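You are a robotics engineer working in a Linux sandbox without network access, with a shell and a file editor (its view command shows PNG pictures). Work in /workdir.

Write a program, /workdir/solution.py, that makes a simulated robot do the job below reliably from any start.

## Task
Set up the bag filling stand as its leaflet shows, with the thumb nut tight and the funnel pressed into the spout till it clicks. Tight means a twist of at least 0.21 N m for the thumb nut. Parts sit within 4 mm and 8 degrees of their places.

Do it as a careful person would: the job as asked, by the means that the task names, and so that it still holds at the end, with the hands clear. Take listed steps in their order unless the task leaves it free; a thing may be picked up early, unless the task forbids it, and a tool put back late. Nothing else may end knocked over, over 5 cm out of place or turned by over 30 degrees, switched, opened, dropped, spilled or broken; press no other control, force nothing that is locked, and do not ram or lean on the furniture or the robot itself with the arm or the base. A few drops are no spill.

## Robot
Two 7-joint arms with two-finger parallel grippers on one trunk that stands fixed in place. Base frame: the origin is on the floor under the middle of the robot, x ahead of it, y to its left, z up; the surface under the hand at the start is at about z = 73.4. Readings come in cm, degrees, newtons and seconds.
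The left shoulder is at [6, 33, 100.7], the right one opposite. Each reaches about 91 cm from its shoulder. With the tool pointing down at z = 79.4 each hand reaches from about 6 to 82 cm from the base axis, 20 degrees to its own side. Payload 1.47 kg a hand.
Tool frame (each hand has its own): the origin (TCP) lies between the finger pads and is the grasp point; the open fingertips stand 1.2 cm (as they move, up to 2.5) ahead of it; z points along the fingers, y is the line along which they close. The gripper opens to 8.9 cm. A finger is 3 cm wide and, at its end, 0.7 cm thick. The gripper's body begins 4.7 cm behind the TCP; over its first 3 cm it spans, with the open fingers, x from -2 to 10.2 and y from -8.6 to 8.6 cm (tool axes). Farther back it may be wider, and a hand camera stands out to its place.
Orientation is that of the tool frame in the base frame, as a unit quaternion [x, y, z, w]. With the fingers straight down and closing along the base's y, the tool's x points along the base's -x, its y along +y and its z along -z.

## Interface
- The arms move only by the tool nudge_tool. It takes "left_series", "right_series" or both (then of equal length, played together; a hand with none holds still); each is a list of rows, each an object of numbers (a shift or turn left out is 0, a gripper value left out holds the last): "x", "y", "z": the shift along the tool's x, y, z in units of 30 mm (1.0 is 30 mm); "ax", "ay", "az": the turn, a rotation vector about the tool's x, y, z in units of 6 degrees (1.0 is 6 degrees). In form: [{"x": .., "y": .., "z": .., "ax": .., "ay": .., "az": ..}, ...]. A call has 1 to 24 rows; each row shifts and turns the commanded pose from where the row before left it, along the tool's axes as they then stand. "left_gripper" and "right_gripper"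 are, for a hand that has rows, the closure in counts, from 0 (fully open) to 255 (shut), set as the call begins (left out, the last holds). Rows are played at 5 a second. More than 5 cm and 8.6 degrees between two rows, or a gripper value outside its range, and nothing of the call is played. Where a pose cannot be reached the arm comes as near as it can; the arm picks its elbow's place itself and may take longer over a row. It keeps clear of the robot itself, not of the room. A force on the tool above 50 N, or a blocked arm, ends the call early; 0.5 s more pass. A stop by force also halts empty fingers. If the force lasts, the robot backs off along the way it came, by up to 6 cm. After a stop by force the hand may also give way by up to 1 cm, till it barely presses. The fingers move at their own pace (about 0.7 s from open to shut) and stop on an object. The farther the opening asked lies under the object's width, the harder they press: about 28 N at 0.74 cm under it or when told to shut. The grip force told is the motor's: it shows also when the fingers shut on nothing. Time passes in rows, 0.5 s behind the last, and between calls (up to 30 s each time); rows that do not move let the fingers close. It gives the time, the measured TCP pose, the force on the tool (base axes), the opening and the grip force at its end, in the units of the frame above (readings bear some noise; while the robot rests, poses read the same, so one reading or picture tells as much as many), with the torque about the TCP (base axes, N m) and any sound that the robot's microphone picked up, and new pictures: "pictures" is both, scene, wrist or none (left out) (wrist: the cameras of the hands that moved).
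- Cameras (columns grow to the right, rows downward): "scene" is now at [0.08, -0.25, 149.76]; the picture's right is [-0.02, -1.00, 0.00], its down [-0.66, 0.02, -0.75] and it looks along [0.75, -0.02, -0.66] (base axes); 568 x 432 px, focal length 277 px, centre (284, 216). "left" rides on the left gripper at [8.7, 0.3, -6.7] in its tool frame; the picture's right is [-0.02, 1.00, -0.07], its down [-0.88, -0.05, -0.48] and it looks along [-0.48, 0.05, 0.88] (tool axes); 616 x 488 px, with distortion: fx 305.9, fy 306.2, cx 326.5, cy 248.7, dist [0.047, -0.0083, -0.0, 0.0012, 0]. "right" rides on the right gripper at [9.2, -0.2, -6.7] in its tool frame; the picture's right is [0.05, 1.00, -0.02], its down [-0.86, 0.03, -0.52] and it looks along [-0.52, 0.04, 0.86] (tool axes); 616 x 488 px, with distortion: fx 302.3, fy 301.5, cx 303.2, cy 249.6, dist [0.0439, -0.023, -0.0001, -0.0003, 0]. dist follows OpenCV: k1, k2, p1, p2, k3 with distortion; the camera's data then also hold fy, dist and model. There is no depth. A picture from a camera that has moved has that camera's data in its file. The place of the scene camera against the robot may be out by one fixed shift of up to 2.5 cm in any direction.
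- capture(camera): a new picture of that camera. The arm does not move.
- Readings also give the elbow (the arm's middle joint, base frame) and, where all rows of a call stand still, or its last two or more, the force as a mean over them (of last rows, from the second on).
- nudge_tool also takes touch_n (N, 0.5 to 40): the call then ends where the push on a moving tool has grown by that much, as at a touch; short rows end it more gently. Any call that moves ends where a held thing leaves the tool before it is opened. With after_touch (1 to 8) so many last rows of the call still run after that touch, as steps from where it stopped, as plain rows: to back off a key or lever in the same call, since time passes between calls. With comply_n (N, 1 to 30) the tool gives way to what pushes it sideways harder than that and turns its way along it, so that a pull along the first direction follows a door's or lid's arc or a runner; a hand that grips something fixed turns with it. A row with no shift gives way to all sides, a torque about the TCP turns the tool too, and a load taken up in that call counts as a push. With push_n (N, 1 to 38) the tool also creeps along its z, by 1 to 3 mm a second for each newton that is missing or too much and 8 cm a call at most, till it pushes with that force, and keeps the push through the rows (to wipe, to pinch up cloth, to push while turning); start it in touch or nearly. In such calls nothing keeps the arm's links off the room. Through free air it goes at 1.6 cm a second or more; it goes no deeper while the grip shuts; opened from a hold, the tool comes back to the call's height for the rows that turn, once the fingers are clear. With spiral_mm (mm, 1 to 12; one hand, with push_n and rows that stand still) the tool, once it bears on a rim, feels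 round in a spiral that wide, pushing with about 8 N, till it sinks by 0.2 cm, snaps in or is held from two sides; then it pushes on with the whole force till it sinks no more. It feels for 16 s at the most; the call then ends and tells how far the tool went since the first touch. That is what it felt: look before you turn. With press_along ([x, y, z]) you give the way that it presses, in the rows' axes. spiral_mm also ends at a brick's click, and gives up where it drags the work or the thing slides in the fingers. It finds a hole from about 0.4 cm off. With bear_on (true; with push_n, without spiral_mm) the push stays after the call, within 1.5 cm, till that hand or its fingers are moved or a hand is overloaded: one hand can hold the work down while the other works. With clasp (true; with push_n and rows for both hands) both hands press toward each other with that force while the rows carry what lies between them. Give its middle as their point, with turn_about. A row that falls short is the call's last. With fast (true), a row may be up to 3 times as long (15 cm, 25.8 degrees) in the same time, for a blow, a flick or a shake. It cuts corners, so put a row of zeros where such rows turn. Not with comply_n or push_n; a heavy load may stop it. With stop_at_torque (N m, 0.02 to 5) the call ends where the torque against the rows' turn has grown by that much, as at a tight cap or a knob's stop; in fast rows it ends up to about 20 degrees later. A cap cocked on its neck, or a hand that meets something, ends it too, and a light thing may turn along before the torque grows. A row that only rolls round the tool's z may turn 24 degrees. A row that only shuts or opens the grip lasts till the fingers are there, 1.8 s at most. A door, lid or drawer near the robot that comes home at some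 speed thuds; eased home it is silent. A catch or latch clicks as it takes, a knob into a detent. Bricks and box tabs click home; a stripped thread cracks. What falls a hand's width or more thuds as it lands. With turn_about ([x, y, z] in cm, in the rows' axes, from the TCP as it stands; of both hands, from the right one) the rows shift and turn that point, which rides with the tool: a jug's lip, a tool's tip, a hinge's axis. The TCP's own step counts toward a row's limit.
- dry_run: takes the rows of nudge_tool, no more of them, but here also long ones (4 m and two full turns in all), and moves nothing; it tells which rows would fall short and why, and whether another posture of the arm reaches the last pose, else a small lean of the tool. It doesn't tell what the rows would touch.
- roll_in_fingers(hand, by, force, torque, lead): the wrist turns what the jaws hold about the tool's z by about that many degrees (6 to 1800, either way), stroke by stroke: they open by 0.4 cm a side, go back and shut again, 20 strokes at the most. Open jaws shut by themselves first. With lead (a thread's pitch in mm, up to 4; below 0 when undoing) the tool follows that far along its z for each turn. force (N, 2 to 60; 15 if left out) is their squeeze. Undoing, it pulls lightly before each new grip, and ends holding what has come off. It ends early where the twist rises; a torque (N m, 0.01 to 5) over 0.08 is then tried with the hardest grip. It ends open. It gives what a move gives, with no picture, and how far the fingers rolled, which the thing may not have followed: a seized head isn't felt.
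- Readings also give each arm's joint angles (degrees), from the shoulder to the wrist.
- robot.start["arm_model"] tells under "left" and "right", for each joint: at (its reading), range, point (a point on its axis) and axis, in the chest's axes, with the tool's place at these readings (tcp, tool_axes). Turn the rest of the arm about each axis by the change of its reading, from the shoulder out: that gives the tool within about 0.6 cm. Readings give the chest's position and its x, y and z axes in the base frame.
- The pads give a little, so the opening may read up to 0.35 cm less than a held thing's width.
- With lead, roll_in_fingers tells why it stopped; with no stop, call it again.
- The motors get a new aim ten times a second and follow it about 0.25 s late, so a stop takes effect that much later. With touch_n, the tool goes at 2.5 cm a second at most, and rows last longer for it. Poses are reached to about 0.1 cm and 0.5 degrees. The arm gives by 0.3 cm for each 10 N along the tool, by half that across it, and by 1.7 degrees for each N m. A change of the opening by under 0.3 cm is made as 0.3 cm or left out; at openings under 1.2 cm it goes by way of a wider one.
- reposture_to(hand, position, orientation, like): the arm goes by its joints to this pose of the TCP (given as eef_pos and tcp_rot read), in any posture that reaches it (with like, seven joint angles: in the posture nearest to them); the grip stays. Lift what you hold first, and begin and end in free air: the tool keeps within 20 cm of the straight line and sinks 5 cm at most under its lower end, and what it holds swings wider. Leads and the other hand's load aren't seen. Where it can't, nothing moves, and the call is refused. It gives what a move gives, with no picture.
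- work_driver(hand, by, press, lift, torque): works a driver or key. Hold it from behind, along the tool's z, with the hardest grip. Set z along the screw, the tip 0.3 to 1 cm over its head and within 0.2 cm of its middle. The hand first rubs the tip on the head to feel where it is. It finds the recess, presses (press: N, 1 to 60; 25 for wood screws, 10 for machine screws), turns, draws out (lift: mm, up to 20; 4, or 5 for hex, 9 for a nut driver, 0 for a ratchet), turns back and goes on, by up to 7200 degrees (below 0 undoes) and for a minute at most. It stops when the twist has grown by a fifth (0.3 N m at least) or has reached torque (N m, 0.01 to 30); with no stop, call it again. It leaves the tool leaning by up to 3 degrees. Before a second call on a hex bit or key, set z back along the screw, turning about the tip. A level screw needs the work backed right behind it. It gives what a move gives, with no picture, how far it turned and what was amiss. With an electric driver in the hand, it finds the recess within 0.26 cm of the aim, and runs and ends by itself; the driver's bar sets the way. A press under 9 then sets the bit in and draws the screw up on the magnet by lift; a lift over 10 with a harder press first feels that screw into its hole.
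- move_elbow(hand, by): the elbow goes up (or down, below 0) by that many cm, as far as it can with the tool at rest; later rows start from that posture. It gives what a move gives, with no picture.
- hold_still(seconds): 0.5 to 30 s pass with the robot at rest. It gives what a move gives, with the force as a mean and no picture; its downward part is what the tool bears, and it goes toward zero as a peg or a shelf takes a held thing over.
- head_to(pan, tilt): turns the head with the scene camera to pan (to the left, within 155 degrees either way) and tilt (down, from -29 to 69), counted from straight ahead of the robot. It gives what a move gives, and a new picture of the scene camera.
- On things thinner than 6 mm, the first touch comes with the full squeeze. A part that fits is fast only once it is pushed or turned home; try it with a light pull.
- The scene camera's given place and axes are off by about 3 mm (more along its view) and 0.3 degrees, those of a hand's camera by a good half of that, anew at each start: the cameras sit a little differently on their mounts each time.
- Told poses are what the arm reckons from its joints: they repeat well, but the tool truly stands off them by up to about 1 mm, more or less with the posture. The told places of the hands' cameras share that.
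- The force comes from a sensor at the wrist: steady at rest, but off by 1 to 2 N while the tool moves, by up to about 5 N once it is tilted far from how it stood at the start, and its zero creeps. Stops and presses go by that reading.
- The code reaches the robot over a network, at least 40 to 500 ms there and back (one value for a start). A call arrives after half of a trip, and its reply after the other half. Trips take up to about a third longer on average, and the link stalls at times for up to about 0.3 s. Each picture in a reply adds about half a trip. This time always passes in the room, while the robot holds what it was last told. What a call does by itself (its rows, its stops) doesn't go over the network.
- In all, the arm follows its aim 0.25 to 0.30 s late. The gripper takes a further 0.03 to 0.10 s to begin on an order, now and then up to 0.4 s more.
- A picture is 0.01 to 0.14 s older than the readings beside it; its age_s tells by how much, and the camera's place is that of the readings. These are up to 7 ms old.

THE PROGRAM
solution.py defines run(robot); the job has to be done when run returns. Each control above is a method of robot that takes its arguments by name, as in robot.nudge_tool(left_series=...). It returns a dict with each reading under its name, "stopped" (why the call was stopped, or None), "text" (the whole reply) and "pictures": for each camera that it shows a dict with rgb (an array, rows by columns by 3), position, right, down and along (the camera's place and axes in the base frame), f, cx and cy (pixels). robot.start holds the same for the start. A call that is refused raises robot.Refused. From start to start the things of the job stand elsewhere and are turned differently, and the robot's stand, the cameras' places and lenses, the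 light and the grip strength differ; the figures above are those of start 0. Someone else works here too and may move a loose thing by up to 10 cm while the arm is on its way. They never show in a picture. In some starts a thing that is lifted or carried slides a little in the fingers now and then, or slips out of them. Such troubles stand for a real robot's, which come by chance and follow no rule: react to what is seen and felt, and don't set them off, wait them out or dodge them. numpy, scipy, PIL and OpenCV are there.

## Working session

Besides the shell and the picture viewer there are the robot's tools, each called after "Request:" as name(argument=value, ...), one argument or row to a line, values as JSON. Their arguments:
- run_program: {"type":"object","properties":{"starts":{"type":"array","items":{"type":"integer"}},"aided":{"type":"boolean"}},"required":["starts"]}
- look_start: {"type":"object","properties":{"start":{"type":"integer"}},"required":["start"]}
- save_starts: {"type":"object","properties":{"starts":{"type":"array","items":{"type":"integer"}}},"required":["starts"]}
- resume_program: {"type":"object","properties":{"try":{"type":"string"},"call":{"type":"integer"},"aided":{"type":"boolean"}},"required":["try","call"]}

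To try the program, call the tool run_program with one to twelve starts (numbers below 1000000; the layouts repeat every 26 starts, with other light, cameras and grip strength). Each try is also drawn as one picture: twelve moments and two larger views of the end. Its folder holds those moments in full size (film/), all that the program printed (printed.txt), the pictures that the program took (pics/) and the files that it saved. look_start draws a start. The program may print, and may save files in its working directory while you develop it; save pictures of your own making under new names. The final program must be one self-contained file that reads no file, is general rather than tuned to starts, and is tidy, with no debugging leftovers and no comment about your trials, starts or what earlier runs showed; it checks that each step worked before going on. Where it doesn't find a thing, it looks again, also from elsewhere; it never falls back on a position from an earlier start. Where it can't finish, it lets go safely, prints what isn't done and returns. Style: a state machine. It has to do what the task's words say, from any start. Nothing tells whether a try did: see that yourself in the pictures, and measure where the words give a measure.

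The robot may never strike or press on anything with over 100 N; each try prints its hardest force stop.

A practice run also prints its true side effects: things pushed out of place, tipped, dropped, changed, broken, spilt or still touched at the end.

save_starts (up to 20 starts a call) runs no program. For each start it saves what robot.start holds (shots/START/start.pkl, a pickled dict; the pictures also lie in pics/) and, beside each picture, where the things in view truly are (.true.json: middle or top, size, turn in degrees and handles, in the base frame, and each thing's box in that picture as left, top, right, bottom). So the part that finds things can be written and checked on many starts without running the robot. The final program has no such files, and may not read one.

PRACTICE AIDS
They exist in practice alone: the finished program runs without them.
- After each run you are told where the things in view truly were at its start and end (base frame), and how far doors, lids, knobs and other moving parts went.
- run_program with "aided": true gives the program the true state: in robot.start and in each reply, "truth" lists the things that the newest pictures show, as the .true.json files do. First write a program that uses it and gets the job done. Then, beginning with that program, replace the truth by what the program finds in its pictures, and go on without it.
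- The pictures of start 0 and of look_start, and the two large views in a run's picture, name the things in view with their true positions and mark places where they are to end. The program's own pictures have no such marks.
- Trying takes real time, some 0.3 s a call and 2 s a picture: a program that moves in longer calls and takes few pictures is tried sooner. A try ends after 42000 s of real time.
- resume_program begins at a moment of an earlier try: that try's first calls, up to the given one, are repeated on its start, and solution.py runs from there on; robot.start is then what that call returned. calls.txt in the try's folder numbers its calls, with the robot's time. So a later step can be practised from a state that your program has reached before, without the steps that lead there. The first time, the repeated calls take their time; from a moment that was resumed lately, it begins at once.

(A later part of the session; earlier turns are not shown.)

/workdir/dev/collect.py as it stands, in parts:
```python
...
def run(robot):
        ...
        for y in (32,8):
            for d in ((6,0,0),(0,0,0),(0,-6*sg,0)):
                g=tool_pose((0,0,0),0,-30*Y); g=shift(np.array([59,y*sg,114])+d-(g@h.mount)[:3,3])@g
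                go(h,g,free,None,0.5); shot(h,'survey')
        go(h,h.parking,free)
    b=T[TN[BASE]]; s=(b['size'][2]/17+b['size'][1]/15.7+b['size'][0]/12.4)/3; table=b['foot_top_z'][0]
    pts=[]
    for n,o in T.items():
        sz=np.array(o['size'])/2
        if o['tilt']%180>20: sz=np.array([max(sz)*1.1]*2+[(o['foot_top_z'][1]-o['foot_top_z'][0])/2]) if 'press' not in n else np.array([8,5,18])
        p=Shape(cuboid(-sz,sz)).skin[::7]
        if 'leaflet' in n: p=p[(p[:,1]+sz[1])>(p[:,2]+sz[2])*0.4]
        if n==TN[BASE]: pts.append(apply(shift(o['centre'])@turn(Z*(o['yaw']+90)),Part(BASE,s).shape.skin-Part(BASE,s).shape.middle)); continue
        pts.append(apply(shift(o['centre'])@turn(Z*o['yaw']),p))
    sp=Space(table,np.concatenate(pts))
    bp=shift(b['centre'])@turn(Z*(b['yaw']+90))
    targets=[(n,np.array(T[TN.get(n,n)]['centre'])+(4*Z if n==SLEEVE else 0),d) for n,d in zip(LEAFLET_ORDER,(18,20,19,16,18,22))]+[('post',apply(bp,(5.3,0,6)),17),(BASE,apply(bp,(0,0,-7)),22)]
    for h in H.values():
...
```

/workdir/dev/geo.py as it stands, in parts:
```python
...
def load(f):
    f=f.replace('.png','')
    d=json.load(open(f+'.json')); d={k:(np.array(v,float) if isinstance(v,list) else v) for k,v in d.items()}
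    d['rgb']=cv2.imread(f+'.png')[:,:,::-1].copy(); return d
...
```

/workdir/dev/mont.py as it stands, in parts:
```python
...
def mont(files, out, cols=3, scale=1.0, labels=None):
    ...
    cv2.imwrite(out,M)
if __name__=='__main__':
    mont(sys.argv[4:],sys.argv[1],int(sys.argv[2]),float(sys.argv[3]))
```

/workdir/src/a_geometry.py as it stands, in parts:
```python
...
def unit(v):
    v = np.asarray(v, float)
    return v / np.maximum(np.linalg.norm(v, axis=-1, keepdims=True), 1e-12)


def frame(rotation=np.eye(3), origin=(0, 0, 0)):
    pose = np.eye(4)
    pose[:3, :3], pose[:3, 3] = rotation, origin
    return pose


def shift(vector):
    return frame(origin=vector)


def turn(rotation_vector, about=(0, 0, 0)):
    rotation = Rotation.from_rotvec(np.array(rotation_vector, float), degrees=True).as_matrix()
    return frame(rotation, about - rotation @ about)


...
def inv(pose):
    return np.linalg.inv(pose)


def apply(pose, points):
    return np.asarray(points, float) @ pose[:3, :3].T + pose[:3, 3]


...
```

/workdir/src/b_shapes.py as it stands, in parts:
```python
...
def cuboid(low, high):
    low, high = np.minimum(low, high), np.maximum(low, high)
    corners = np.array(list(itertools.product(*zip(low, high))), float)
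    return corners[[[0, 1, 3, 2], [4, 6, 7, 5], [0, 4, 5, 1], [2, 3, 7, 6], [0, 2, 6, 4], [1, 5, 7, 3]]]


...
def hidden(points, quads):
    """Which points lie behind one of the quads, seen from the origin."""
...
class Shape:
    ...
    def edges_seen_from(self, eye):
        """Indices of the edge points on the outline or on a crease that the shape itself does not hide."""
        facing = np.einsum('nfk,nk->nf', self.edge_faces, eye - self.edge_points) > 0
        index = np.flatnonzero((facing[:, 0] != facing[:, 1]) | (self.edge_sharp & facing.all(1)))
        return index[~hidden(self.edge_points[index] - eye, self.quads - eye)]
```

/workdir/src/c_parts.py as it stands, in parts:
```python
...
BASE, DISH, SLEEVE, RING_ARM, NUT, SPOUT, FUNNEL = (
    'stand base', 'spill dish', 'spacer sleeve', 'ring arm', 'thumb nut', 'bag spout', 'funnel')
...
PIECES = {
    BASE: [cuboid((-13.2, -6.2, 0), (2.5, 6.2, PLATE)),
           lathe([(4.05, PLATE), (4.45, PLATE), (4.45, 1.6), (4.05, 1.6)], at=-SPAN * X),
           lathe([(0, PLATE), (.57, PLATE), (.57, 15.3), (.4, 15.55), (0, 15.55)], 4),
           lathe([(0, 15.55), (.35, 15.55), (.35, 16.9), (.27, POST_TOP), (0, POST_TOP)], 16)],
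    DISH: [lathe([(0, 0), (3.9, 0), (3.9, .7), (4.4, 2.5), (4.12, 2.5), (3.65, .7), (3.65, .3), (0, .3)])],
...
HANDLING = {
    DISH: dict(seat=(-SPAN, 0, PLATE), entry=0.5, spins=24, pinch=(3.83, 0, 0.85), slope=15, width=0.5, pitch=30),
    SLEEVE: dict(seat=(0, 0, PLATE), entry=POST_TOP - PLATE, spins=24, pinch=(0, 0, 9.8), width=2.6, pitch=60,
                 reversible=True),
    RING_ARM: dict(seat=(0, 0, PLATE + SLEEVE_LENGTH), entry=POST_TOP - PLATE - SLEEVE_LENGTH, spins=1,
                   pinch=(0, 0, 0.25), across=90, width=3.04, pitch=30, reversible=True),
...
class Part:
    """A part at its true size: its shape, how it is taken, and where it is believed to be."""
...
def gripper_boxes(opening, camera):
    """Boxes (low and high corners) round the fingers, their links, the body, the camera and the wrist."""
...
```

View /workdir/dev/m.png

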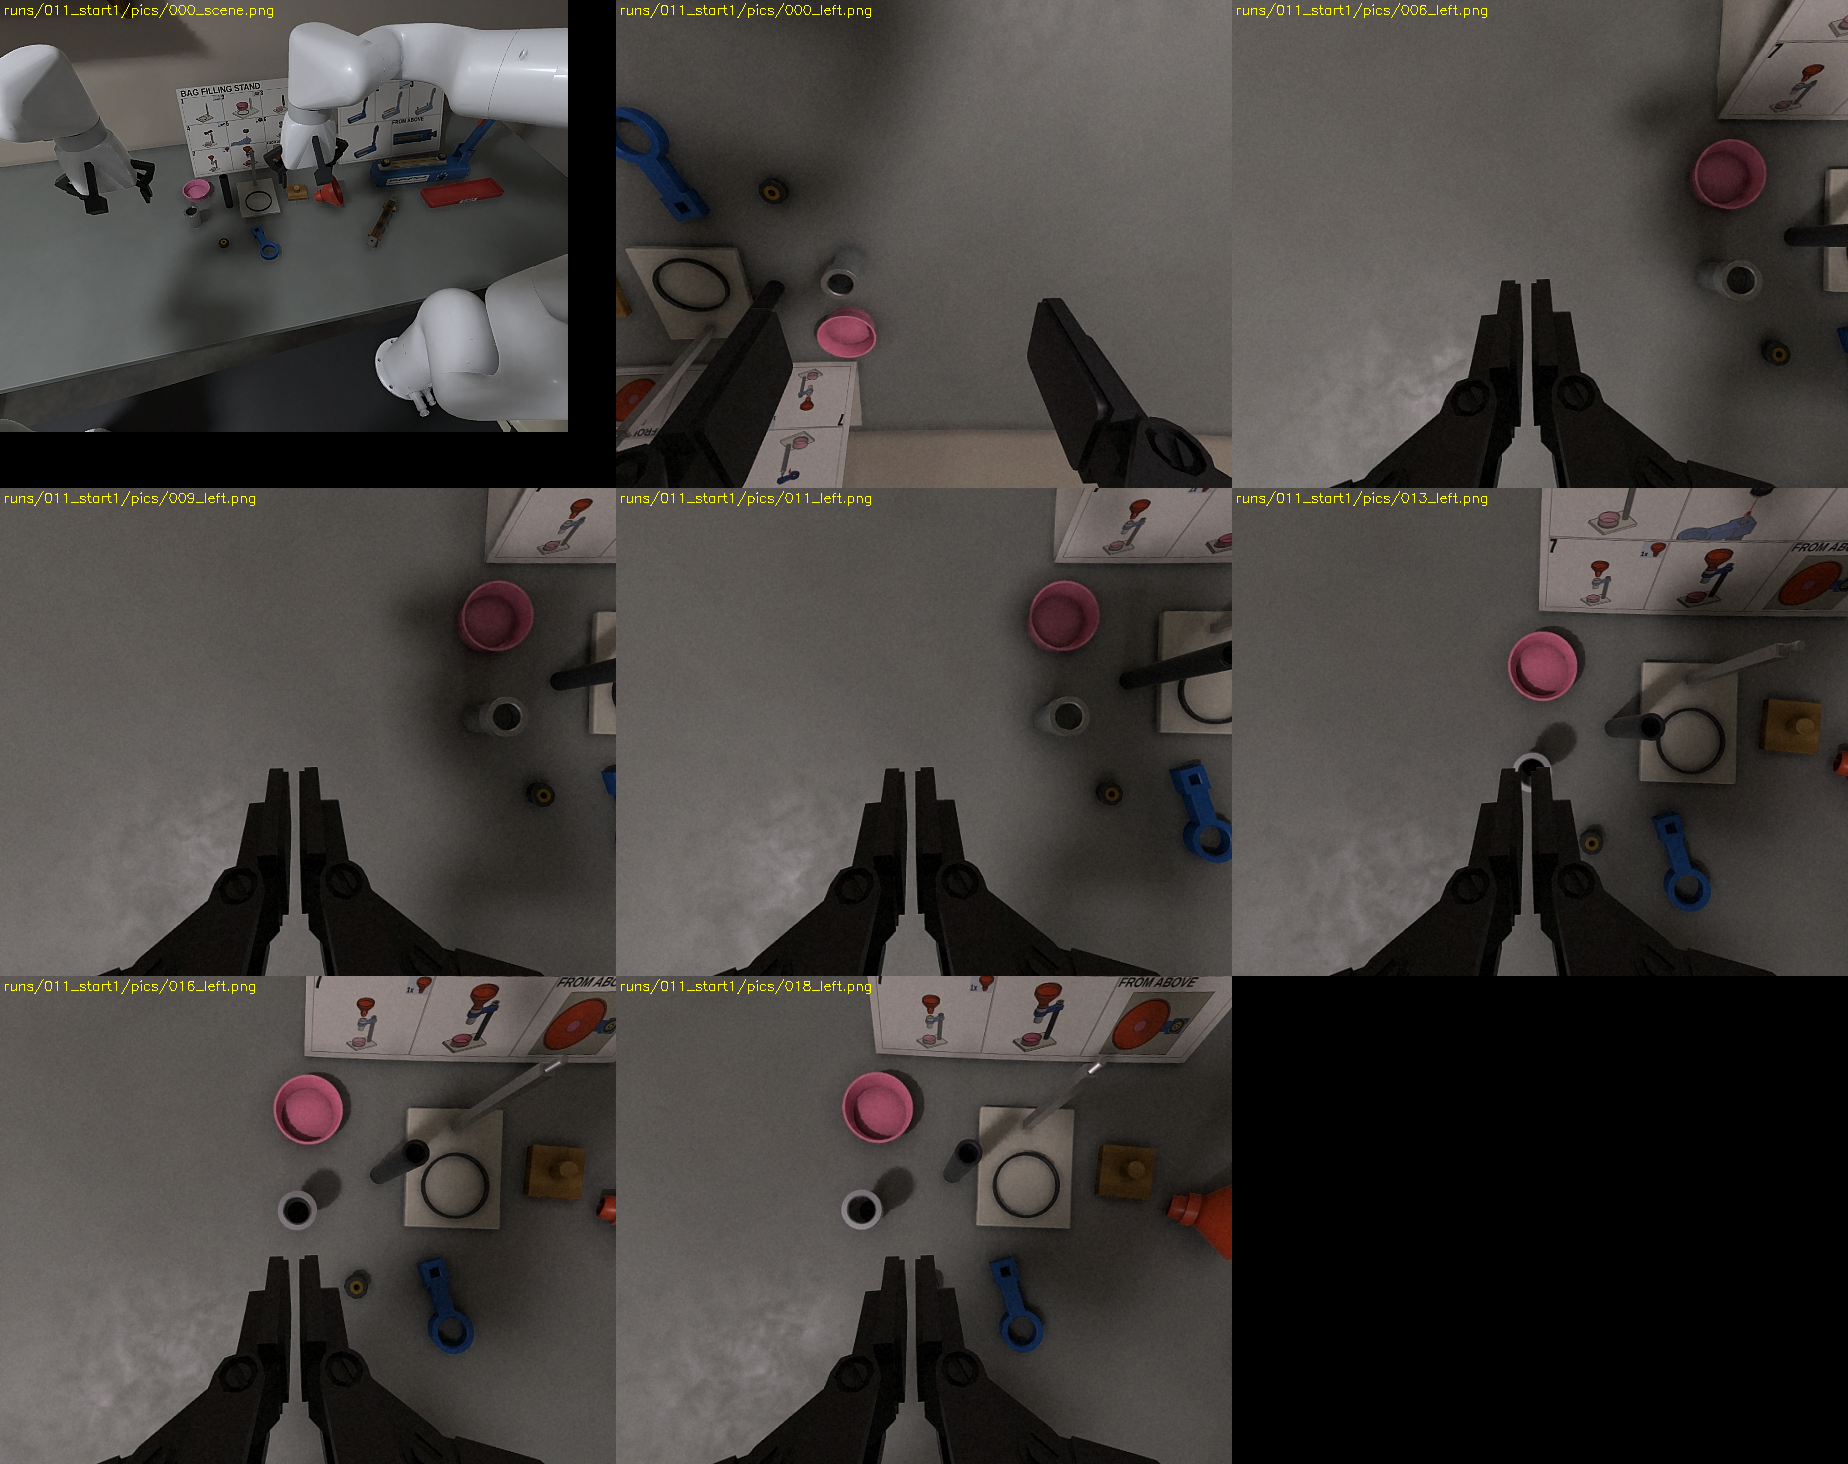

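```bash
cd /workdir && python3 - <<'E'
s=open('dev/collect.py').read()
s=s.replace("        sz=np.array(o['size'])/2\n","        if 'size' not in o: print('nosize',o); continue\n        sz=np.array(o['size'])/2\n        if 'sealer' in n and 'leaflet' not in n and max(sz)>8: sz=sz+(0,0,14)\n")
open('dev/collect.py','w').write(s)
E
cat src/{a,b,c,d,f,g}_*.py dev/collect.py > solution.py; python3 -c "
import json
for o in json.load(open('shots/1/pics/000_scene.true.json'))['things']: print(o)
"
```

```text
{'name': 'spill dish', 'centre': [73.3, 7.0, 74.6], 'size': [8.9, 8.9, 2.5], 'yaw': -69.0, 'tilt': 0, 'foot_top_z': [73.3, 75.8], 'box': [183, 179, 210, 202]}
{'name': 'spacer sleeve', 'centre': [65.1, -2.7, 79.9], 'size': [2.6, 2.6, 13.0], 'yaw': -89.0, 'tilt': 0, 'foot_top_z': [73.3, 86.4], 'box': [219, 174, 234, 209]}
{'name': 'ring arm', 'centre': [47.3, -10.4, 74.1], 'size': [5.4, 12.3, 1.5], 'yaw': -76.0, 'tilt': 0, 'foot_top_z': [73.3, 74.9], 'box': [250, 225, 279, 260]}
{'name': 'bag spout', 'centre': [60.2, 8.6, 76.5], 'size': [4.6, 4.6, 6.4], 'yaw': 0.0, 'tilt': 0, 'foot_top_z': [73.3, 79.7], 'box': [183, 205, 202, 228]}
{'name': 'thumb nut', 'centre': [50.0, 1.2, 74.1], 'size': [3.1, 2.9, 1.4], 'yaw': -86.0, 'tilt': 0, 'foot_top_z': [73.3, 74.8], 'box': [218, 238, 229, 248]}
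{'name': 'filling funnel', 'centre': [58.9, -34.1, 76.5], 'size': [10.4, 10.4, 7.7], 'yaw': -13.0, 'tilt': 59, 'foot_top_z': [69.4, 83.6], 'box': [314, 175, 344, 207]}
{'name': 'funnel rest', 'centre': [64.6, -25.8, 74.8], 'size': [6.8, 6.8, 2.9], 'yaw': -97.0, 'tilt': 0, 'foot_top_z': [73.3, 76.2], 'box': [286, 183, 308, 201]}
{'name': 'filling stand base', 'centre': [65.5, -12.3, 81.9], 'size': [12.6, 15.9, 17.2], 'yaw': -93.0, 'tilt': 0, 'foot_top_z': [73.3, 90.5], 'box': [237, 147, 281, 219]}
{'name': 'burnt bar', 'centre': [45.4, -48.2, 74.9], 'size': [23.0, 2.4, 1.0], 'yaw': -47.0, 'tilt': 0, 'foot_top_z': [74.4, 75.4], 'box': [366, 194, 399, 248]}
{'name': 'bar rest', 'centre': [45.4, -48.2, 73.9], 'size': [14.7, 4.2, 1.1], 'yaw': -47.0, 'tilt': 0, 'foot_top_z': [73.3, 74.4], 'box': [367, 203, 396, 241]}
```

Request:
run_program(
  starts=[1,3,6,9,11],
  aided=true,
)

```text
start 1: the program ran to its end; ended at 154 s after 71 calls; force stops 0; side effects: none; picture: runs/012_start1/film.png
truly, at the start (base frame, cm): spill dish middle [73.3, 7.0, 74.6], turned -69.0 degrees; spacer sleeve middle [65.1, -2.7, 79.9], turned -89.0 degrees; ring arm middle [47.3, -10.4, 74.1], turned -76.0 degrees; bag spout middle [60.2, 8.6, 76.5], turned 0.0 degrees; thumb nut middle [50.0, 1.2, 74.1], turned -86.0 degrees; filling funnel middle [58.9, -34.1, 76.5], turned -13.0 degrees; funnel rest middle [64.6, -25.8, 74.8], turned -97.0 degrees; filling stand base middle [65.5, -12.3, 81.9], turned -93.0 degrees; burnt bar middle [45.4, -48.2, 74.9], turned -47.0 degrees; bar rest middle [45.4, -48.2, 73.9], turned -47.0 degrees
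truly, at the end (base frame, cm): spill dish middle [73.3, 7.0, 74.6], turned -69.0 degrees; spacer sleeve middle [65.1, -2.7, 79.9], turned -89.0 degrees; ring arm middle [47.3, -10.4, 74.1], turned -76.0 degrees; bag spout middle [60.2, 8.6, 76.5], turned 0.0 degrees; thumb nut middle [50.0, 1.2, 74.1], turned -86.0 degrees; filling funnel middle [58.9, -34.1, 76.5], turned -13.0 degrees; burnt bar middle [45.4, -48.2, 74.9], turned -47.0 degrees; bar rest middle [45.4, -48.2, 73.9], turned -47.0 degrees; terminal nut middle [62.8, -56.4, 81.5], turned -97.0 degrees; new bar middle [61.6, -66.3, 80.2], turned -97.0 degrees; sealer press arm middle [59.2, -86.4, 99.0], turned to 100.0 degrees (shut 0.0, open 100.0); terminal nut middle [60.5, -76.2, 81.5], turned -97.0 degrees; scrap tray middle [49.1, -79.5, 74.4], turned -93.0 degrees; bag sealer middle [60.9, -69.8, 79.1], turned -97.0 degrees
truly, parts that move: sealer press arm turns from 0 (shut) to 100 (open) degrees: 100 at the start, 100 to 100 on the way, 100 at the end
nosize {'name': 'sealer press arm', 'centre': [59.2, -86.4, 99.0], 'handles': [[58.9, -89.5, 107.0]], 'moves': 'turns', 'axis': [0.99, -0.12, 0.0], 'pivot': [59.6, -83.6, 83.7], 'now': 100.0, 'shut_open': [0.0, 100.0]}
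34 184.9213683605194

start 3: the program ran to its end; ended at 167 s after 70 calls; force stops 0; side effects: none; picture: runs/012_start3/film.png
truly, at the start (base frame, cm): spill dish middle [70.6, 23.5, 74.5], turned 179.0 degrees; spacer sleeve middle [53.5, 20.1, 79.7], turned -108.0 degrees; ring arm middle [66.1, 36.8, 74.0], turned 137.0 degrees; bag spout middle [44.8, -0.5, 76.4], turned -52.0 degrees; thumb nut middle [49.6, -10.0, 74.0], turned 30.0 degrees; filling funnel middle [61.4, -10.6, 76.4], turned 102.0 degrees; filling stand base middle [62.0, 7.6, 81.8], turned -95.0 degrees; funnel rest middle [67.7, -18.1, 74.7], turned -12.0 degrees; burnt bar middle [54.3, -37.6, 74.9], turned -119.0 degrees; bar rest middle [54.3, -37.6, 73.8], turned -119.0 degrees
truly, at the end (base frame, cm): spill dish middle [70.6, 23.5, 74.5], turned 179.0 degrees; spacer sleeve middle [53.5, 20.1, 79.7], turned -108.0 degrees; ring arm middle [66.1, 36.8, 74.0], turned 137.0 degrees; bag spout middle [44.8, -0.5, 76.4], turned -52.0 degrees; thumb nut middle [47.4, -16.4, 74.0], turned 29.0 degrees; filling funnel middle [61.4, -10.6, 76.4], turned 102.0 degrees; sealer press arm middle [69.4, -69.3, 98.1], turned to 100.0 degrees (shut 0.0, open 100.0); scrap tray middle [55.7, -65.1, 74.3], turned -92.0 degrees; burnt bar middle [54.3, -37.6, 74.9], turned -119.0 degrees; bar rest middle [54.3, -37.6, 73.8], turned -119.0 degrees; terminal nut middle [68.6, -59.3, 81.1], turned -85.0 degrees; new bar middle [67.7, -49.7, 79.9], turned -85.0 degrees; terminal nut middle [66.9, -40.0, 81.1], turned -85.0 degrees; bag sealer middle [67.7, -53.2, 78.9], turned -85.0 degrees
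truly, parts that move: sealer press arm turns from 0 (shut) to 100 (open) degrees: 100 at the start, 100 to 100 on the way, 100 at the end
nosize {'name': 'sealer press arm', 'centre': [69.4, -69.3, 98.1], 'handles': [[69.7, -72.3, 106.0]], 'moves': 'turns', 'axis': [1.0, 0.09, 0.0], 'pivot': [69.2, -66.6, 83.3], 'now': 100.0, 'shut_open': [0.0, 100.0]}
34 179.9901704788208

start 6: the program ran to its end; ended at 167 s after 74 calls; force stops 0; side effects: none; picture: runs/012_start6/film.png
truly, at the start (base frame, cm): spill dish middle [80.1, 4.1, 73.5], turned -70.0 degrees; spacer sleeve middle [67.1, -6.8, 78.7], turned -83.0 degrees; ring arm middle [63.1, 7.6, 73.0], turned 169.0 degrees; bag spout middle [55.4, -31.0, 75.4], turned -57.0 degrees; thumb nut middle [74.9, -33.8, 72.9], turned -145.0 degrees; filling funnel middle [50.3, -12.4, 76.1], turned -158.0 degrees; funnel rest middle [64.1, -37.5, 73.7], turned -75.0 degrees; filling stand base middle [66.1, -20.3, 80.8], turned -127.0 degrees; burnt bar middle [50.1, -55.2, 73.8], turned -65.0 degrees; bar rest middle [50.1, -55.2, 72.8], turned -65.0 degrees; terminal nut middle [64.0, -63.4, 79.8], turned -101.0 degrees; filling stand leaflet middle [90.4, -26.5, 84.5], turned -101.0 degrees
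truly, at the end (base frame, cm): spill dish middle [80.1, 4.1, 73.5], turned -70.0 degrees; spacer sleeve middle [67.1, -6.8, 78.7], turned -83.0 degrees; ring arm middle [63.1, 7.6, 73.0], turned 169.0 degrees; bag spout middle [55.4, -31.0, 75.4], turned -57.0 degrees; thumb nut middle [74.9, -33.8, 72.9], turned -145.0 degrees; filling funnel middle [50.3, -12.4, 76.1], turned -158.0 degrees; burnt bar middle [50.1, -55.2, 73.8], turned -65.0 degrees; bar rest middle [50.1, -55.2, 72.8], turned -65.0 degrees; terminal nut middle [64.0, -63.4, 79.8], turned -101.0 degrees; new bar middle [62.2, -72.5, 78.6], turned -101.0 degrees; terminal nut middle [60.4, -81.6, 79.8], turned -101.0 degrees; scrap tray middle [44.7, -85.3, 73.3], turned -82.0 degrees; bag sealer middle [61.3, -75.7, 77.6], turned -101.0 degrees
truly, parts that move: sealer press arm turns from 0 (shut) to 100 (open) degrees: 100 at the start, 100 to 100 on the way, 100 at the end
nosize {'name': 'sealer press arm', 'centre': [58.5, -91.0, 96.1], 'handles': [[57.9, -93.9, 103.6]], 'moves': 'turns', 'axis': [0.98, -0.2, 0.0], 'pivot': [59.0, -88.5, 81.9], 'now': 100.0, 'shut_open': [0.0, 100.0]}
34 190.96985578536987

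start 9: the program ran to its end; ended at 139 s after 71 calls; force stops 0; side effects: none; picture: runs/012_start9/film.png
truly, at the start (base frame, cm): spill dish middle [65.0, 5.6, 74.8], turned -74.0 degrees; spacer sleeve middle [73.5, -5.3, 80.2], turned -99.0 degrees; ring arm middle [64.5, -9.8, 74.4], turned 89.0 degrees; bag spout middle [54.6, 1.2, 76.8], turned 18.0 degrees; thumb nut middle [54.9, -19.0, 74.3], turned 27.0 degrees; filling funnel middle [62.4, -40.0, 77.5], turned -84.0 degrees; burnt bar middle [51.0, -52.7, 75.2], turned -90.0 degrees; filling stand base middle [69.1, -23.7, 82.3], turned -103.0 degrees; terminal nut middle [61.1, -59.7, 81.9], turned -101.0 degrees; bar rest middle [51.0, -52.7, 74.1], turned -90.0 degrees; funnel rest middle [67.3, -48.2, 75.0], turned -104.0 degrees; filling stand leaflet middle [89.4, -31.9, 86.7], turned -105.0 degrees; new bar middle [59.1, -69.7, 80.6], turned -101.0 degrees
truly, at the end (base frame, cm): spill dish middle [65.0, 5.6, 74.8], turned -74.0 degrees; spacer sleeve middle [73.5, -5.3, 80.2], turned -99.0 degrees; ring arm middle [64.5, -9.8, 74.4], turned 89.0 degrees; bag spout middle [54.6, 1.2, 76.8], turned 18.0 degrees; thumb nut middle [54.9, -19.0, 74.3], turned 27.0 degrees; filling funnel middle [62.4, -40.0, 77.5], turned -84.0 degrees; burnt bar middle [51.0, -52.7, 75.2], turned -90.0 degrees; bar rest middle [51.0, -52.7, 74.1], turned -90.0 degrees; terminal nut middle [61.1, -59.7, 81.9], turned -101.0 degrees; new bar middle [59.1, -69.7, 80.6], turned -101.0 degrees; terminal nut middle [57.1, -79.7, 81.9], turned -101.0 degrees; bag sealer middle [58.1, -73.3, 79.5], turned -101.0 degrees; scrap tray middle [42.7, -86.9, 74.7], turned -103.0 degrees
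truly, parts that move: sealer press arm turns from 0 (shut) to 100 (open) degrees: 100 at the start, 100 to 100 on the way, 100 at the end
nosize {'name': 'sealer press arm', 'centre': [55.0, -90.0, 99.7], 'handles': [[54.4, -93.1, 108.0]], 'moves': 'turns', 'axis': [0.98, -0.2, 0.0], 'pivot': [55.6, -87.2, 84.2], 'now': 100.0, 'shut_open': [0.0, 100.0]}
34 165.39701104164124

start 11: the program ran to its end; ended at 150 s after 71 calls; force stops 0; side effects: none; picture: runs/012_start11/film.png
truly, at the start (base frame, cm): 
truly, at the end (base frame, cm): spill dish middle [75.1, 9.8, 75.2], turned 98.0 degrees; spacer sleeve middle [67.7, -1.1, 80.4], turned -128.0 degrees; ring arm middle [51.1, -14.4, 74.7], turned 45.0 degrees; bag spout middle [60.1, 14.5, 77.1], turned -140.0 degrees; thumb nut middle [57.2, -1.0, 74.6], turned 51.0 degrees; filling funnel middle [45.4, -26.1, 77.8], turned -99.0 degrees; burnt bar middle [47.6, -60.5, 75.7], turned -128.0 degrees; bar rest middle [47.6, -60.5, 74.5], turned -128.0 degrees; sealer press arm middle [57.7, -83.3, 99.5], turned to 100.0 degrees (shut 0.0, open 100.0); new bar middle [62.7, -63.7, 80.8], turned -104.0 degrees; terminal nut middle [60.2, -73.4, 82.0], turned -104.0 degrees; terminal nut middle [65.1, -54.1, 82.0], turned -104.0 degrees; bag sealer middle [61.5, -67.1, 79.7], turned -104.0 degrees; scrap tray middle [46.2, -82.6, 75.0], turned -98.0 degrees
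truly, parts that move: sealer press arm turns from 0 (shut) to 100 (open) degrees: 100 at the start, 100 to 100 on the way, 100 at the end
nosize {'name': 'sealer press arm', 'centre': [57.7, -83.3, 99.5], 'handles': [[56.9, -86.3, 107.5]], 'moves': 'turns', 'axis': [0.97, -0.25, 0.0], 'pivot': [58.4, -80.6, 84.3], 'now': 100.0, 'shut_open': [0.0, 100.0]}
34 180.26375365257263
```

```bash
cd /workdir && cat > dev/data.py <<'E'
import pickle, cv2, numpy as np, glob
RUNS={0:'011_start0',1:'012_start1',3:'012_start3',6:'012_start6',9:'012_start9',11:'012_start11'}
def load_log(s):
    L=pickle.load(open(f'/workdir/runs/{RUNS[s]}/log.pkl','rb'))
    for e in L: e['pic']['rgb']=cv2.imdecode(e['pic']['rgb'],1)
    return L
E
python3 - <<'E'
import sys; sys.path.insert(0,'dev')
from data import *; from mont import mont
L=load_log(6)
E=[e for e in L if e['tag'] not in('start','survey')]
mont([e['pic']['rgb'][:,:,::-1].copy() for e in E],'dev/m.png',5,0.65,[e['tag'] for e in E])
print({k:(v if k!='rgb' else 0) for k,v in L[5]['pic'].items()})
E
```

```text
{'position': array([ 65.01,   7.94, 113.94]), 'right': array([-0.0673, -0.9957,  0.0626]), 'down': array([-0.9977,  0.0667, -0.013 ]), 'along': array([ 0.0087, -0.0633, -0.998 ]), 'f': 261.4, 'cx': 309.8, 'cy': 242.2, 'fy': 261.0, 'dist': array([ 0.0621, -0.0109,  0.0016,  0.0002,  0.    ]), 'model': 'radial', 'age_s': 0.045, 'rgb': 0}
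```

View /workdir/dev/m.png

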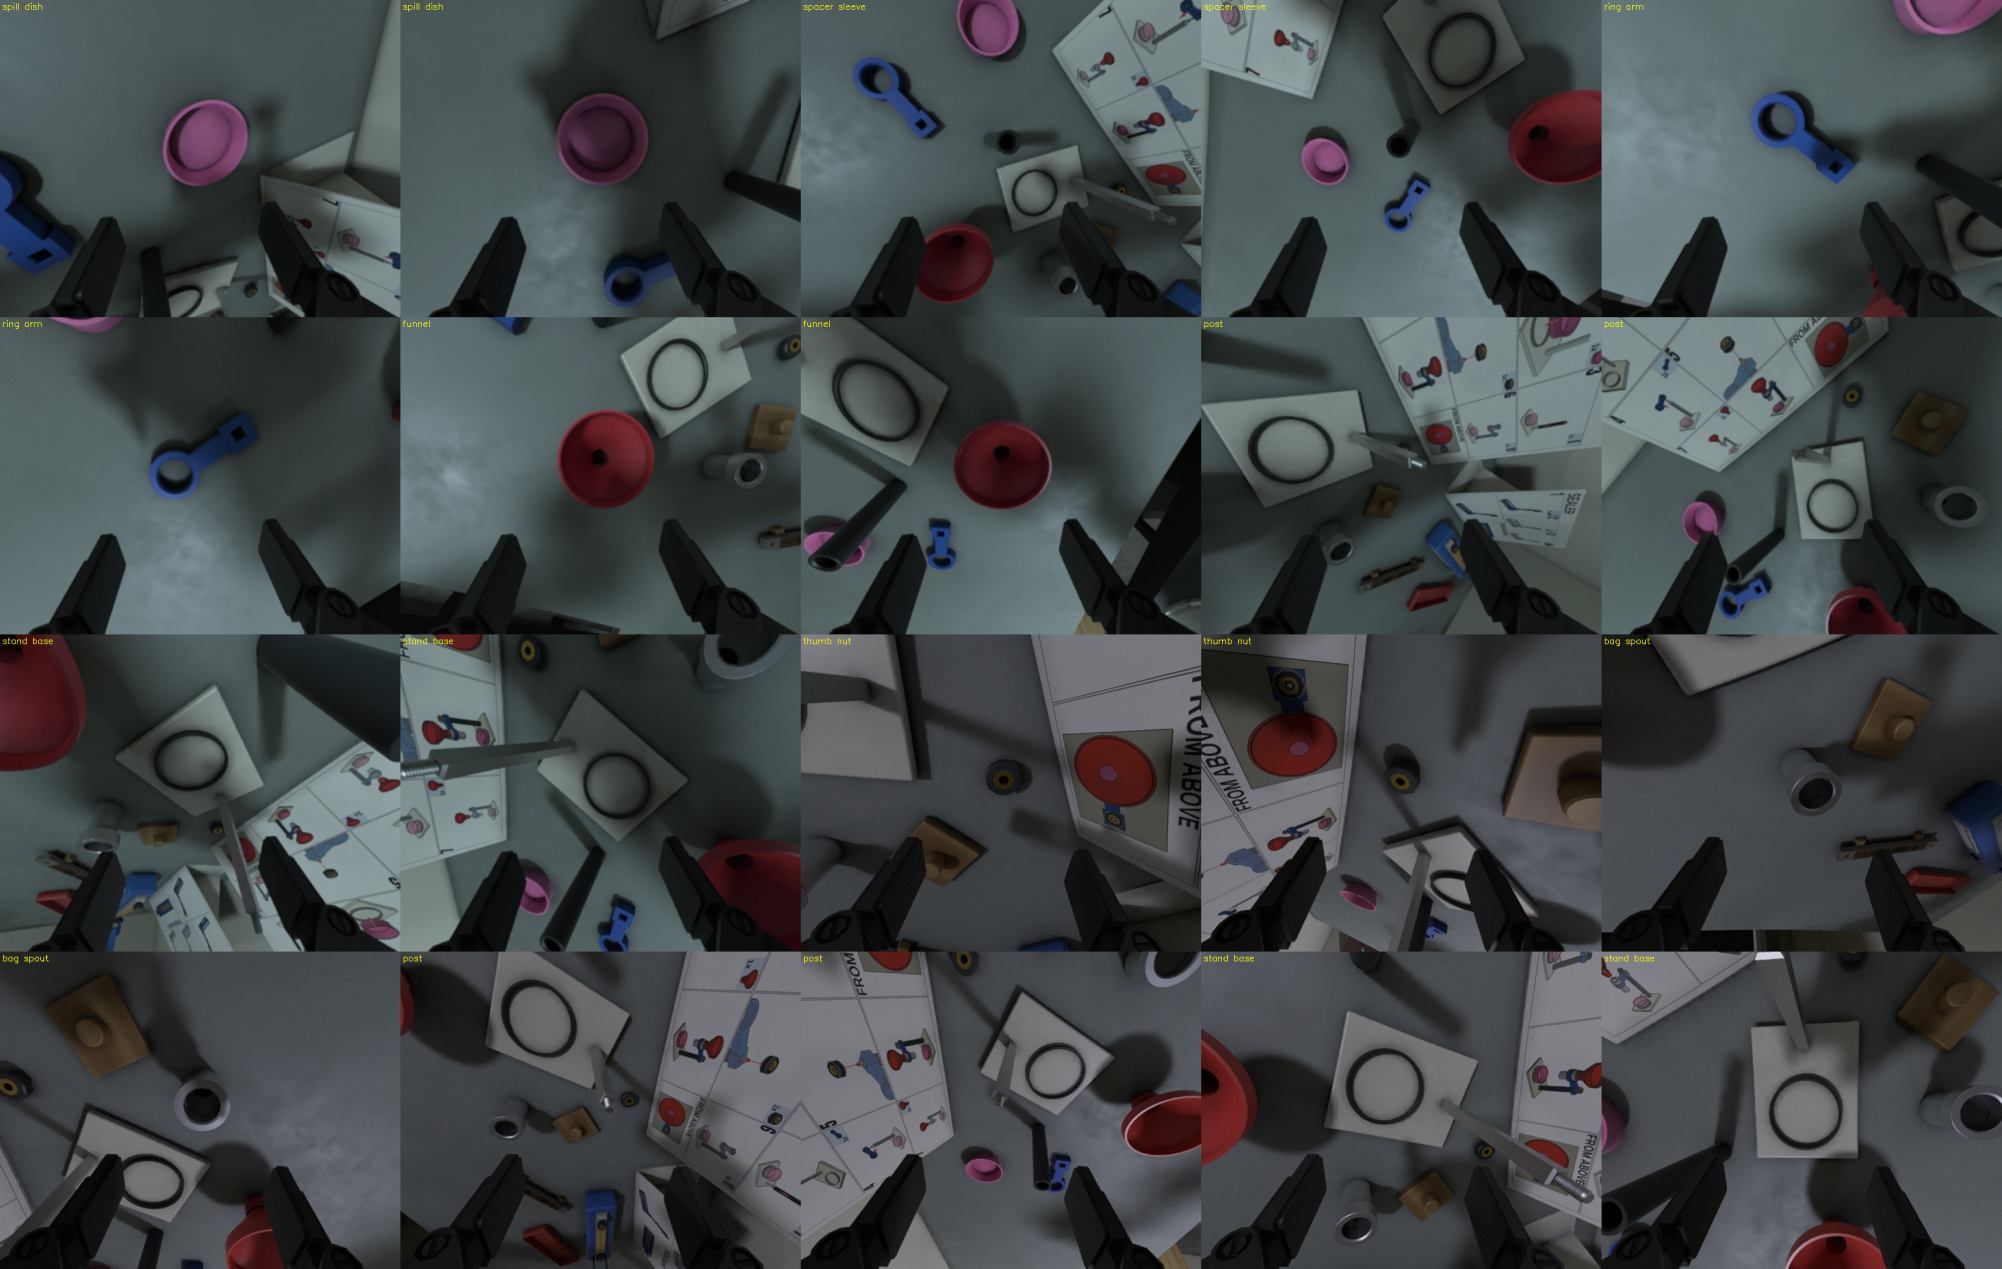

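```bash
cd /workdir && cat > src/e_vision.py <<'E'
# ----------------------------------------------------------------------------
# Pictures, and fitting shapes to their edges
# ----------------------------------------------------------------------------

LIGHT_RED_YELLOW = np.float32([[1 / 3, 1 / 3, 1 / 3], [1, -1, 0], [0.5, 0.5, -1]])


def camera_pose(picture):
    axes = np.transpose([picture['right'], picture['down'], picture['along']])
    return frame(Rotation.from_matrix(axes).as_matrix(), picture['position'])


def blur(image, sigma):
    return cv2.GaussianBlur(image, (0, 0), sigma)


def sample(image, pixels):
    """The image's values at a table of pixels; zero outside."""
    return cv2.remap(image, np.float32(pixels), None, cv2.INTER_LINEAR)


class View:
    """A hand camera's picture, freed of distortion and colour cast."""

    def __init__(self, hand, picture):
        self.hand, self.told = hand, camera_pose(picture)
        self.lens = np.array([[picture['f'], 0, picture['cx']],
                              [0, picture.get('fy', picture['f']), picture['cy']], [0, 0, 1]])
        self.size = picture['rgb'].shape[1::-1]
        source = cv2.initUndistortRectifyMap(self.lens, np.array(picture.get('dist', np.zeros(5)), float), None,
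                                             self.lens, self.size, cv2.CV_32FC2)[0]
        rgb = cv2.remap(np.float32(picture['rgb']), source, None, cv2.INTER_CUBIC, borderMode=cv2.BORDER_REPLICATE)
        self.inside = np.uint8(((source > 2) & (source < np.array(self.size) - 3)).all(2))
        fingers = [apply(inv(hand.mount @ hand.correction), cuboid(*box)) for box in hand.boxes()[:8]]
        self.fingers, self.clear = np.concatenate(fingers), self.inside.copy()
        for box in fingers:
            cv2.fillConvexPoly(self.clear, cv2.convexHull(np.int32(self.pixels(box).reshape(-1, 2))), 0)
        self.clear = cv2.erode(self.clear, np.ones((15, 15), np.uint8))
        rgb = np.maximum(rgb, 0) / np.maximum(np.median(rgb[self.clear > 0]), 10)
        self.tones = np.log(rgb / self._cast(rgb) + 0.2) @ LIGHT_RED_YELLOW.T
        smooth = np.dstack([blur(self.tones[..., 0], 0.6), 0.8 * blur(self.tones[..., 1:], 1.0)])
        dx, dy = cv2.Scharr(smooth, -1, 1, 0) / 32, cv2.Scharr(smooth, -1, 0, 1) / 32
        self.tensor = np.dstack([(dx * dx).sum(2), (dx * dy).sum(2), (dy * dy).sum(2)]) * self.inside[..., None]
        self.grain = np.sqrt(np.median((self.tensor[..., 0] + self.tensor[..., 2])[self.clear > 0]))

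    def _cast(self, rgb):
        """The commonest tint, which is the table's."""
        tints = np.log(blur(rgb, 2)[::4, ::4][self.clear[::4, ::4] > 0] + 0.02)
        tints -= tints.mean(1, keepdims=True)
        dull = np.linalg.norm(tints, axis=1)
        return np.exp(np.median(tints[dull <= max(0.3, np.percentile(dull, 10))], axis=0))

    @property
    def pose(self):
        return self.told @ self.hand.correction

    def pixels(self, points):
        """Where points given in the camera's frame show."""
        return points[..., :2] / np.maximum(points[..., 2:], 0.5) * self.lens.diagonal()[:2] + self.lens[:2, 2]

    def contrast(self, pixels, normals):
        """How strongly an edge with that normal shows at each pixel, in units of a just visible one."""
        xx, xy, yy = np.moveaxis(sample(self.tensor, pixels), -1, 0)
        x, y = np.moveaxis(normals, -1, 0)
        across = np.maximum(xx * x * x + 2 * xy * x * y + yy * y * y, 0)
        lengthwise = np.maximum(xx + yy - across, 0)
        return np.maximum(np.sqrt(across) - np.sqrt(lengthwise), 0) / np.hypot(0.008, 1.5 * self.grain)


class Outline:
    """The visible edge points of a placed shape, each with the picture's edges that lie across from it."""

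    def __init__(self, view, shape, placement, screens, reach):
        index = shape.edges_seen_from(inv(placement)[:3, 3])
        points = apply(placement, shape.edge_points[index])
        pixels = view.pixels(points)
        shown = (points[:, 2] > 2) & ((pixels > 6) & (pixels < np.array(view.size) - 7)).all(1)
        shown[shown] = ~hidden(points[shown], np.concatenate([view.fingers, apply(inv(view.pose), screens)]))
        self.share, self.index = shown.mean(), index[shown]
        self.points, self.pixels = shape.edge_points[self.index], pixels[shown]
        ways = view.pixels(apply(placement, self.points + 0.01 * shape.edge_ways[self.index])) - self.pixels
        self.normals = unit(ways[:, ::-1] * [1, -1])
        self.weights = np.minimum(100 * np.linalg.norm(ways, axis=1) * shape.edge_lengths[self.index], 8)
        steps = np.arange(-np.ceil(reach) - 1, np.ceil(reach) + 2)
        profile = np.zeros((0, len(steps)))
        if shown.any():
            profile = view.contrast(self.pixels[:, None] + steps[:, None] * self.normals[:, None], self.normals[:, None])
        before, here, after = profile[:, :-2], profile[:, 1:-1], profile[:, 2:]
        peak = (here > before) & (here >= after)
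        self.offsets = steps[1:-1] + peak * (after - before) / np.maximum(4 * here - 2 * (before + after), 1e-9)
        self.strengths = peak * here ** 2 / (here ** 2 + 1)

    def match(self, moved, tolerance):
        """For each point, moved by so many pixels: the offset of the likely edge, and how well it shows."""
        likely = self.strengths * np.exp(-0.5 * ((self.offsets - np.reshape(moved, (-1, 1))) / tolerance) ** 2)
        return (likely ** 2 * self.offsets).sum(1) / ((likely ** 2).sum(1) + 1e-12), likely.max(1)


def adjust(sightings, place, spread, tolerances):
    """Finds the parameters, each of about its spread, at which place() lays the shapes on the pictures' edges.

    A sighting is a view, a shape and the quads that may screen it; place() gives the shapes in the cameras' frames.
    """
    spread = np.asarray(spread, float)
    state, eye = np.zeros(len(spread)), np.eye(len(spread))
    for tolerance in tolerances:
        placements = np.array(place(state * spread))
        slopes = np.array([place((state + 1e-3 * step) * spread) for step in eye]) - placements
        outlines, jacobians = [], []
        for (view, shape, screens), placement, slope in zip(sightings, placements, slopes.swapaxes(0, 1)):
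            outline = Outline(view, shape, placement, screens, 3 * tolerance)
            moved = [view.pixels(apply(placement + change, outline.points)) - outline.pixels for change in slope]
            outlines.append(outline)
            jacobians.append(1e3 * (np.array(moved) * outline.normals).sum(2).T)
        step = np.zeros(len(spread))
        for _ in range(5):
            stiffness, pull = eye.copy(), -state
            for outline, jacobian in zip(outlines, jacobians):
                offsets, support = outline.match(jacobian @ step, tolerance)
                weighted = jacobian.T * (outline.weights * support / (25 * tolerance ** 2))
                stiffness, pull = stiffness + weighted @ jacobian, pull + weighted @ offsets
            step = np.linalg.solve(stiffness, pull)
        state = state + step
    return state * spread


E
cat > dev/vt.py <<'E'
import sys, time, glob; sys.path.insert(0,'/workdir/dev')
for f in sorted(glob.glob('/workdir/src/*.py')): exec(compile(open(f).read(),f,'exec'))
from data import *; from mont import mont
np.set_printoptions(precision=2,suppress=True,linewidth=170)
TN={BASE:'filling stand base',FUNNEL:'filling funnel'}
NOQ=np.zeros((0,4,3))
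class FakeHand:
    def __init__(s,side,mount): s.side=side; s.mount=mount; s.correction=np.eye(4); s.opening=8.87
    def boxes(s,o=None): return gripper_boxes(s.opening,s.mount[:3,3])
def views_of(L):
    H={}; V=[]
    for e in L:
        h=H.setdefault(e['side'],FakeHand(e['side'],inv(e['tool'])@camera_pose(e['pic']))); h.opening=e['opening']; h.pose=e['tool']
        v=View(h,e['pic']); v.tag=e['tag']; v.truth=e.get('truth'); V.append(v)
    return H,V
def truth_of(L):
    T={}
    for e in L: T.update(e['truth'])
    b=T[TN[BASE]]; s=(b['size'][2]/17+b['size'][1]/15.7+b['size'][0]/12.4)/3
    table=np.mean([T[TN.get(n,n)]['centre'][2]-T[TN.get(n,n)]['size'][2]/2 for n in PIECES if T[TN.get(n,n)]['tilt']==0])
    return T,s,table
def true_pose(T,p):
    o=T[TN.get(p.name,p.name)]; return shift(o['centre'])@turn(Z*(o['yaw']+{BASE:90,RING_ARM:90,NUT:18}.get(p.name,0)))@shift(-p.shape.middle)
def bgr(v):
    rgb=np.exp(v.tones@np.linalg.inv(LIGHT_RED_YELLOW.T))-0.2
    return (255*np.clip(rgb/2.2,0,1)**0.75).astype(np.uint8)[:,:,::-1].copy()
def overlay(v,shape,pose,size=400,screens=NOQ,pad=8,centre=None,rad=None):
    o=Outline(v,shape,inv(v.pose)@pose,screens,3); uv=o.pixels
    if not len(uv): return np.zeros((size,size,3),np.uint8)
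    lo,hi=uv.min(0),uv.max(0); c=(lo+hi)/2; r=(hi-lo).max()/2+pad
    if centre is not None: c=v.pixels(apply(inv(v.pose)@pose,centre)); r=rad
    k=size/2/r; M=np.array([[k,0,size/2-k*c[0]],[0,k,size/2-k*c[1]]])
    im=cv2.warpAffine(bgr(v),M,(size,size),flags=cv2.INTER_CUBIC)
    for q,s in zip(uv@M[:,:2].T+M[:,2],o.match(0,1.0)[1]): cv2.circle(im,(int(q[0]*8),int(q[1]*8)),8,(0,int(255*s),int(255*(1-s))),-1,cv2.LINE_AA,3)
    return im
def nudge(p): return shift(p[:3])@turn(p[3:6])
E
cat > dev/t_ba.py <<'E'
exec(open('/workdir/dev/vt.py').read())
def bundle(S,select=lambda v:True,names=None,tol=(6,4,3,2,1.5,1,.8,.8),cache={}):
    if S not in cache: cache.clear(); L=load_log(S); cache[S]=(L,)+views_of(L)
    L,H,V=cache[S]; T,s,table=truth_of(L)
    for h in H.values(): h.correction=np.eye(4)
    P=[Part(n,s,**HANDLING.get(n,{})) for n in (names or PIECES) if T[TN.get(n,n)]['tilt']==0]
    for p in P: p.pose=true_pose(T,p); p.pose[2,3]=table
    si=[];key=[]
    for v in V:
        if not select(v): continue
        for i,p in enumerate(P):
            o=v.truth.get(TN.get(p.name,p.name))
            if o is None or np.abs(np.subtract(o['centre'],T[TN.get(p.name,p.name)]['centre'])).max()>.2: continue
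            si.append((v,p.shape,NOQ)); key.append(i)
    def unpack(t):
        C={'left':nudge(t[:6]),'right':nudge(t[6:12])}
        return C,[p.pose@shift((t[14+3*i],t[15+3*i],t[13]))@turn(Z*t[16+3*i])@np.diag([1+t[12]]*3+[1]) for i,p in enumerate(P)]
    def place(t):
        C,Q=unpack(t); C={k:inv(c) for k,c in C.items()}
        return [C[v.hand.side]@inv(v.told)@Q[i] for (v,_,_),i in zip(si,key)]
    t0=time.time(); t=adjust(si,place,[.2,.2,.3,.3,.3,.3]*2+[.02,.5]+[.3,.3,2]*len(P),tol)
    C,Q=unpack(t)
    for k in C: H[k].correction=C[k]
    print(S,'L',t[:6],'R',t[6:12],'scale %.4f*%.4f table %+.2f'%(s,1+t[12],t[13]),'max part shift',np.abs(t[14:].reshape(-1,3)[:,:2]).max().round(2),len(si),'%.1fs'%(time.time()-t0))
    return si,key,P,Q,s*(1+t[12]),s
if __name__=='__main__':
    for S in RUNS:
        bundle(S,lambda v:v.tag in('survey',))
        bundle(S,lambda v:v.tag in('survey','start'))
        bundle(S,lambda v:v.tag in('survey','post',BASE),[BASE])
        si,key,P,Q,_,_=bundle(S)
        if S==6: mont([overlay(v,sh,Q[i]) for (v,sh,_),i in zip(si,key) if v.tag==P[i].name or (v.tag=='post' and i==0)],'dev/m.png',5)
E
python3 dev/t_ba.py
```

```text
0 L [ 0.1   0.11  0.14  0.21  0.12 -0.21] R [ 0.23  0.29 -0.01  0.19 -0.14 -0.14] scale 1.0000*1.0009 table +0.15 max part shift 0.18 82 2.2s
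0 L [ 0.15  0.16  0.22  0.24  0.1  -0.13] R [ 0.25  0.27  0.06  0.05 -0.09 -0.09] scale 1.0000*1.0019 table +0.04 max part shift 0.12 96 3.1s
0 L [ 0.08  0.15  0.1   0.29  0.17 -0.1 ] R [-0.02  0.36 -0.18  0.27  0.3  -0.16] scale 1.0000*1.0060 table +0.00 max part shift 0.14 18 0.6s
0 L [ 0.07 -0.05  0.33 -0.05  0.16 -0.2 ] R [ 0.05  0.13  0.08 -0.08  0.08 -0.09] scale 1.0000*0.9992 table -0.00 max part shift 0.19 236 5.6s
1 L [-0.11  0.09 -0.06  0.22 -0.16  0.04] R [0.04 0.35 0.06 0.27 0.07 0.02] scale 1.0135*1.0000 table -0.03 max part shift 0.21 69 1.4s
1 L [-0.12  0.15  0.07  0.14 -0.14  0.09] R [0.06 0.39 0.16 0.17 0.07 0.01] scale 1.0135*0.9983 table -0.15 max part shift 0.11 81 1.7s
1 L [-0.33  0.18 -0.18  0.16  0.02  0.26] R [ 0.09  0.4   0.08  0.18 -0.    0.03] scale 1.0135*1.0040 table -0.09 max part shift 0.08 17 0.5s
1 L [-0.21  0.06 -0.03 -0.05 -0.05  0.11] R [ 0.11  0.28  0.07 -0.1  -0.01  0.07] scale 1.0135*0.9948 table -0.02 max part shift 0.17 201 4.9s
3 L [-0.18  0.12  0.2   0.4   0.24  0.04] R [ 0.17  0.22 -0.24  0.03  0.33  0.13] scale 1.0068*1.0013 table -0.08 max part shift 0.23 57 1.4s
3 L [-0.18  0.04  0.12  0.07  0.15 -0.01] R [ 0.12 -0.05 -0.17 -0.33  0.21 -0.21] scale 1.0068*0.9967 table +0.05 max part shift 0.12 67 2.0s
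3 L [-0.14  0.17  0.03  0.37  0.19  0.13] R [ 0.03  0.24 -0.36  0.08  0.61 -0.17] scale 1.0068*1.0095 table -0.13 max part shift 0.16 17 0.6s
3 L [-0.17  0.08  0.16  0.08  0.17  0.06] R [ 0.08  0.13 -0.19 -0.06  0.37 -0.15] scale 1.0068*0.9928 table +0.04 max part shift 0.16 177 5.3s
6 L [-0.17  0.04  0.18 -0.13  0.33 -0.05] R [ 0.06  0.24 -0.19  0.17  0.18 -0.07] scale 1.0089*0.9956 table +0.14 max part shift 0.21 81 3.5s
6 L [-0.24  0.06  0.26 -0.05  0.42  0.15] R [ 0.04  0.22 -0.17  0.04  0.12  0.04] scale 1.0089*0.9944 table +0.17 max part shift 0.08 95 2.5s
6 L [ 0.16  0.13  0.16  0.23 -0.17  0.19] R [-0.09  0.16 -0.15 -0.03  0.36 -0.06] scale 1.0089*1.0007 table +0.01 max part shift 0.11 17 0.6s
6 L [-0.03 -0.13  0.16 -0.21  0.2   0.03] R [ 0.02  0.16 -0.07 -0.01  0.14  0.08] scale 1.0089*0.9950 table +0.11 max part shift 0.22 235 7.3s
9 L [-0.    0.13  0.18 -0.07  0.01 -0.04] R [ 0.15  0.04 -0.23  0.39  0.12 -0.02] scale 1.0244*1.0003 table -0.07 max part shift 0.15 80 2.1s
9 L [ 0.03  0.12  0.18 -0.06  0.1  -0.06] R [ 0.24  0.04 -0.26  0.44  0.06 -0.02] scale 1.0244*0.9987 table +0.02 max part shift 0.12 94 2.2s
9 L [ 0.08  0.24 -0.02  0.    0.09  0.08] R [ 0.12  0.28 -0.48  0.52  0.25  0.04] scale 1.0244*1.0044 table +0.10 max part shift 0.05 16 0.5s
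9 L [ 0.02  0.06  0.13 -0.15  0.13 -0.01] R [ 0.26 -0.07 -0.27  0.21  0.02 -0.03] scale 1.0244*0.9976 table +0.08 max part shift 0.1 234 6.5s
11 L [-0.05  0.12  0.13  0.12  0.2  -0.26] R [0. 0. 0. 0. 0. 0.] scale 1.0089*0.9898 table +0.23 max part shift 0.31 39 1.4s
11 L [-0.05  0.12  0.13  0.12  0.2  -0.26] R [0. 0. 0. 0. 0. 0.] scale 1.0089*0.9898 table +0.23 max part shift 0.31 39 1.2s
11 L [-0.    0.14  0.03  0.49 -0.07 -0.09] R [0. 0. 0. 0. 0. 0.] scale 1.0089*0.9798 table +0.05 max part shift 0.33 3 0.1s
11 L [-0.1  -0.06  0.29 -0.06  0.21 -0.23] R [0. 0. 0. 0. 0. 0.] scale 1.0089*0.9927 table +0.04 max part shift 0.29 74 1.7s
```

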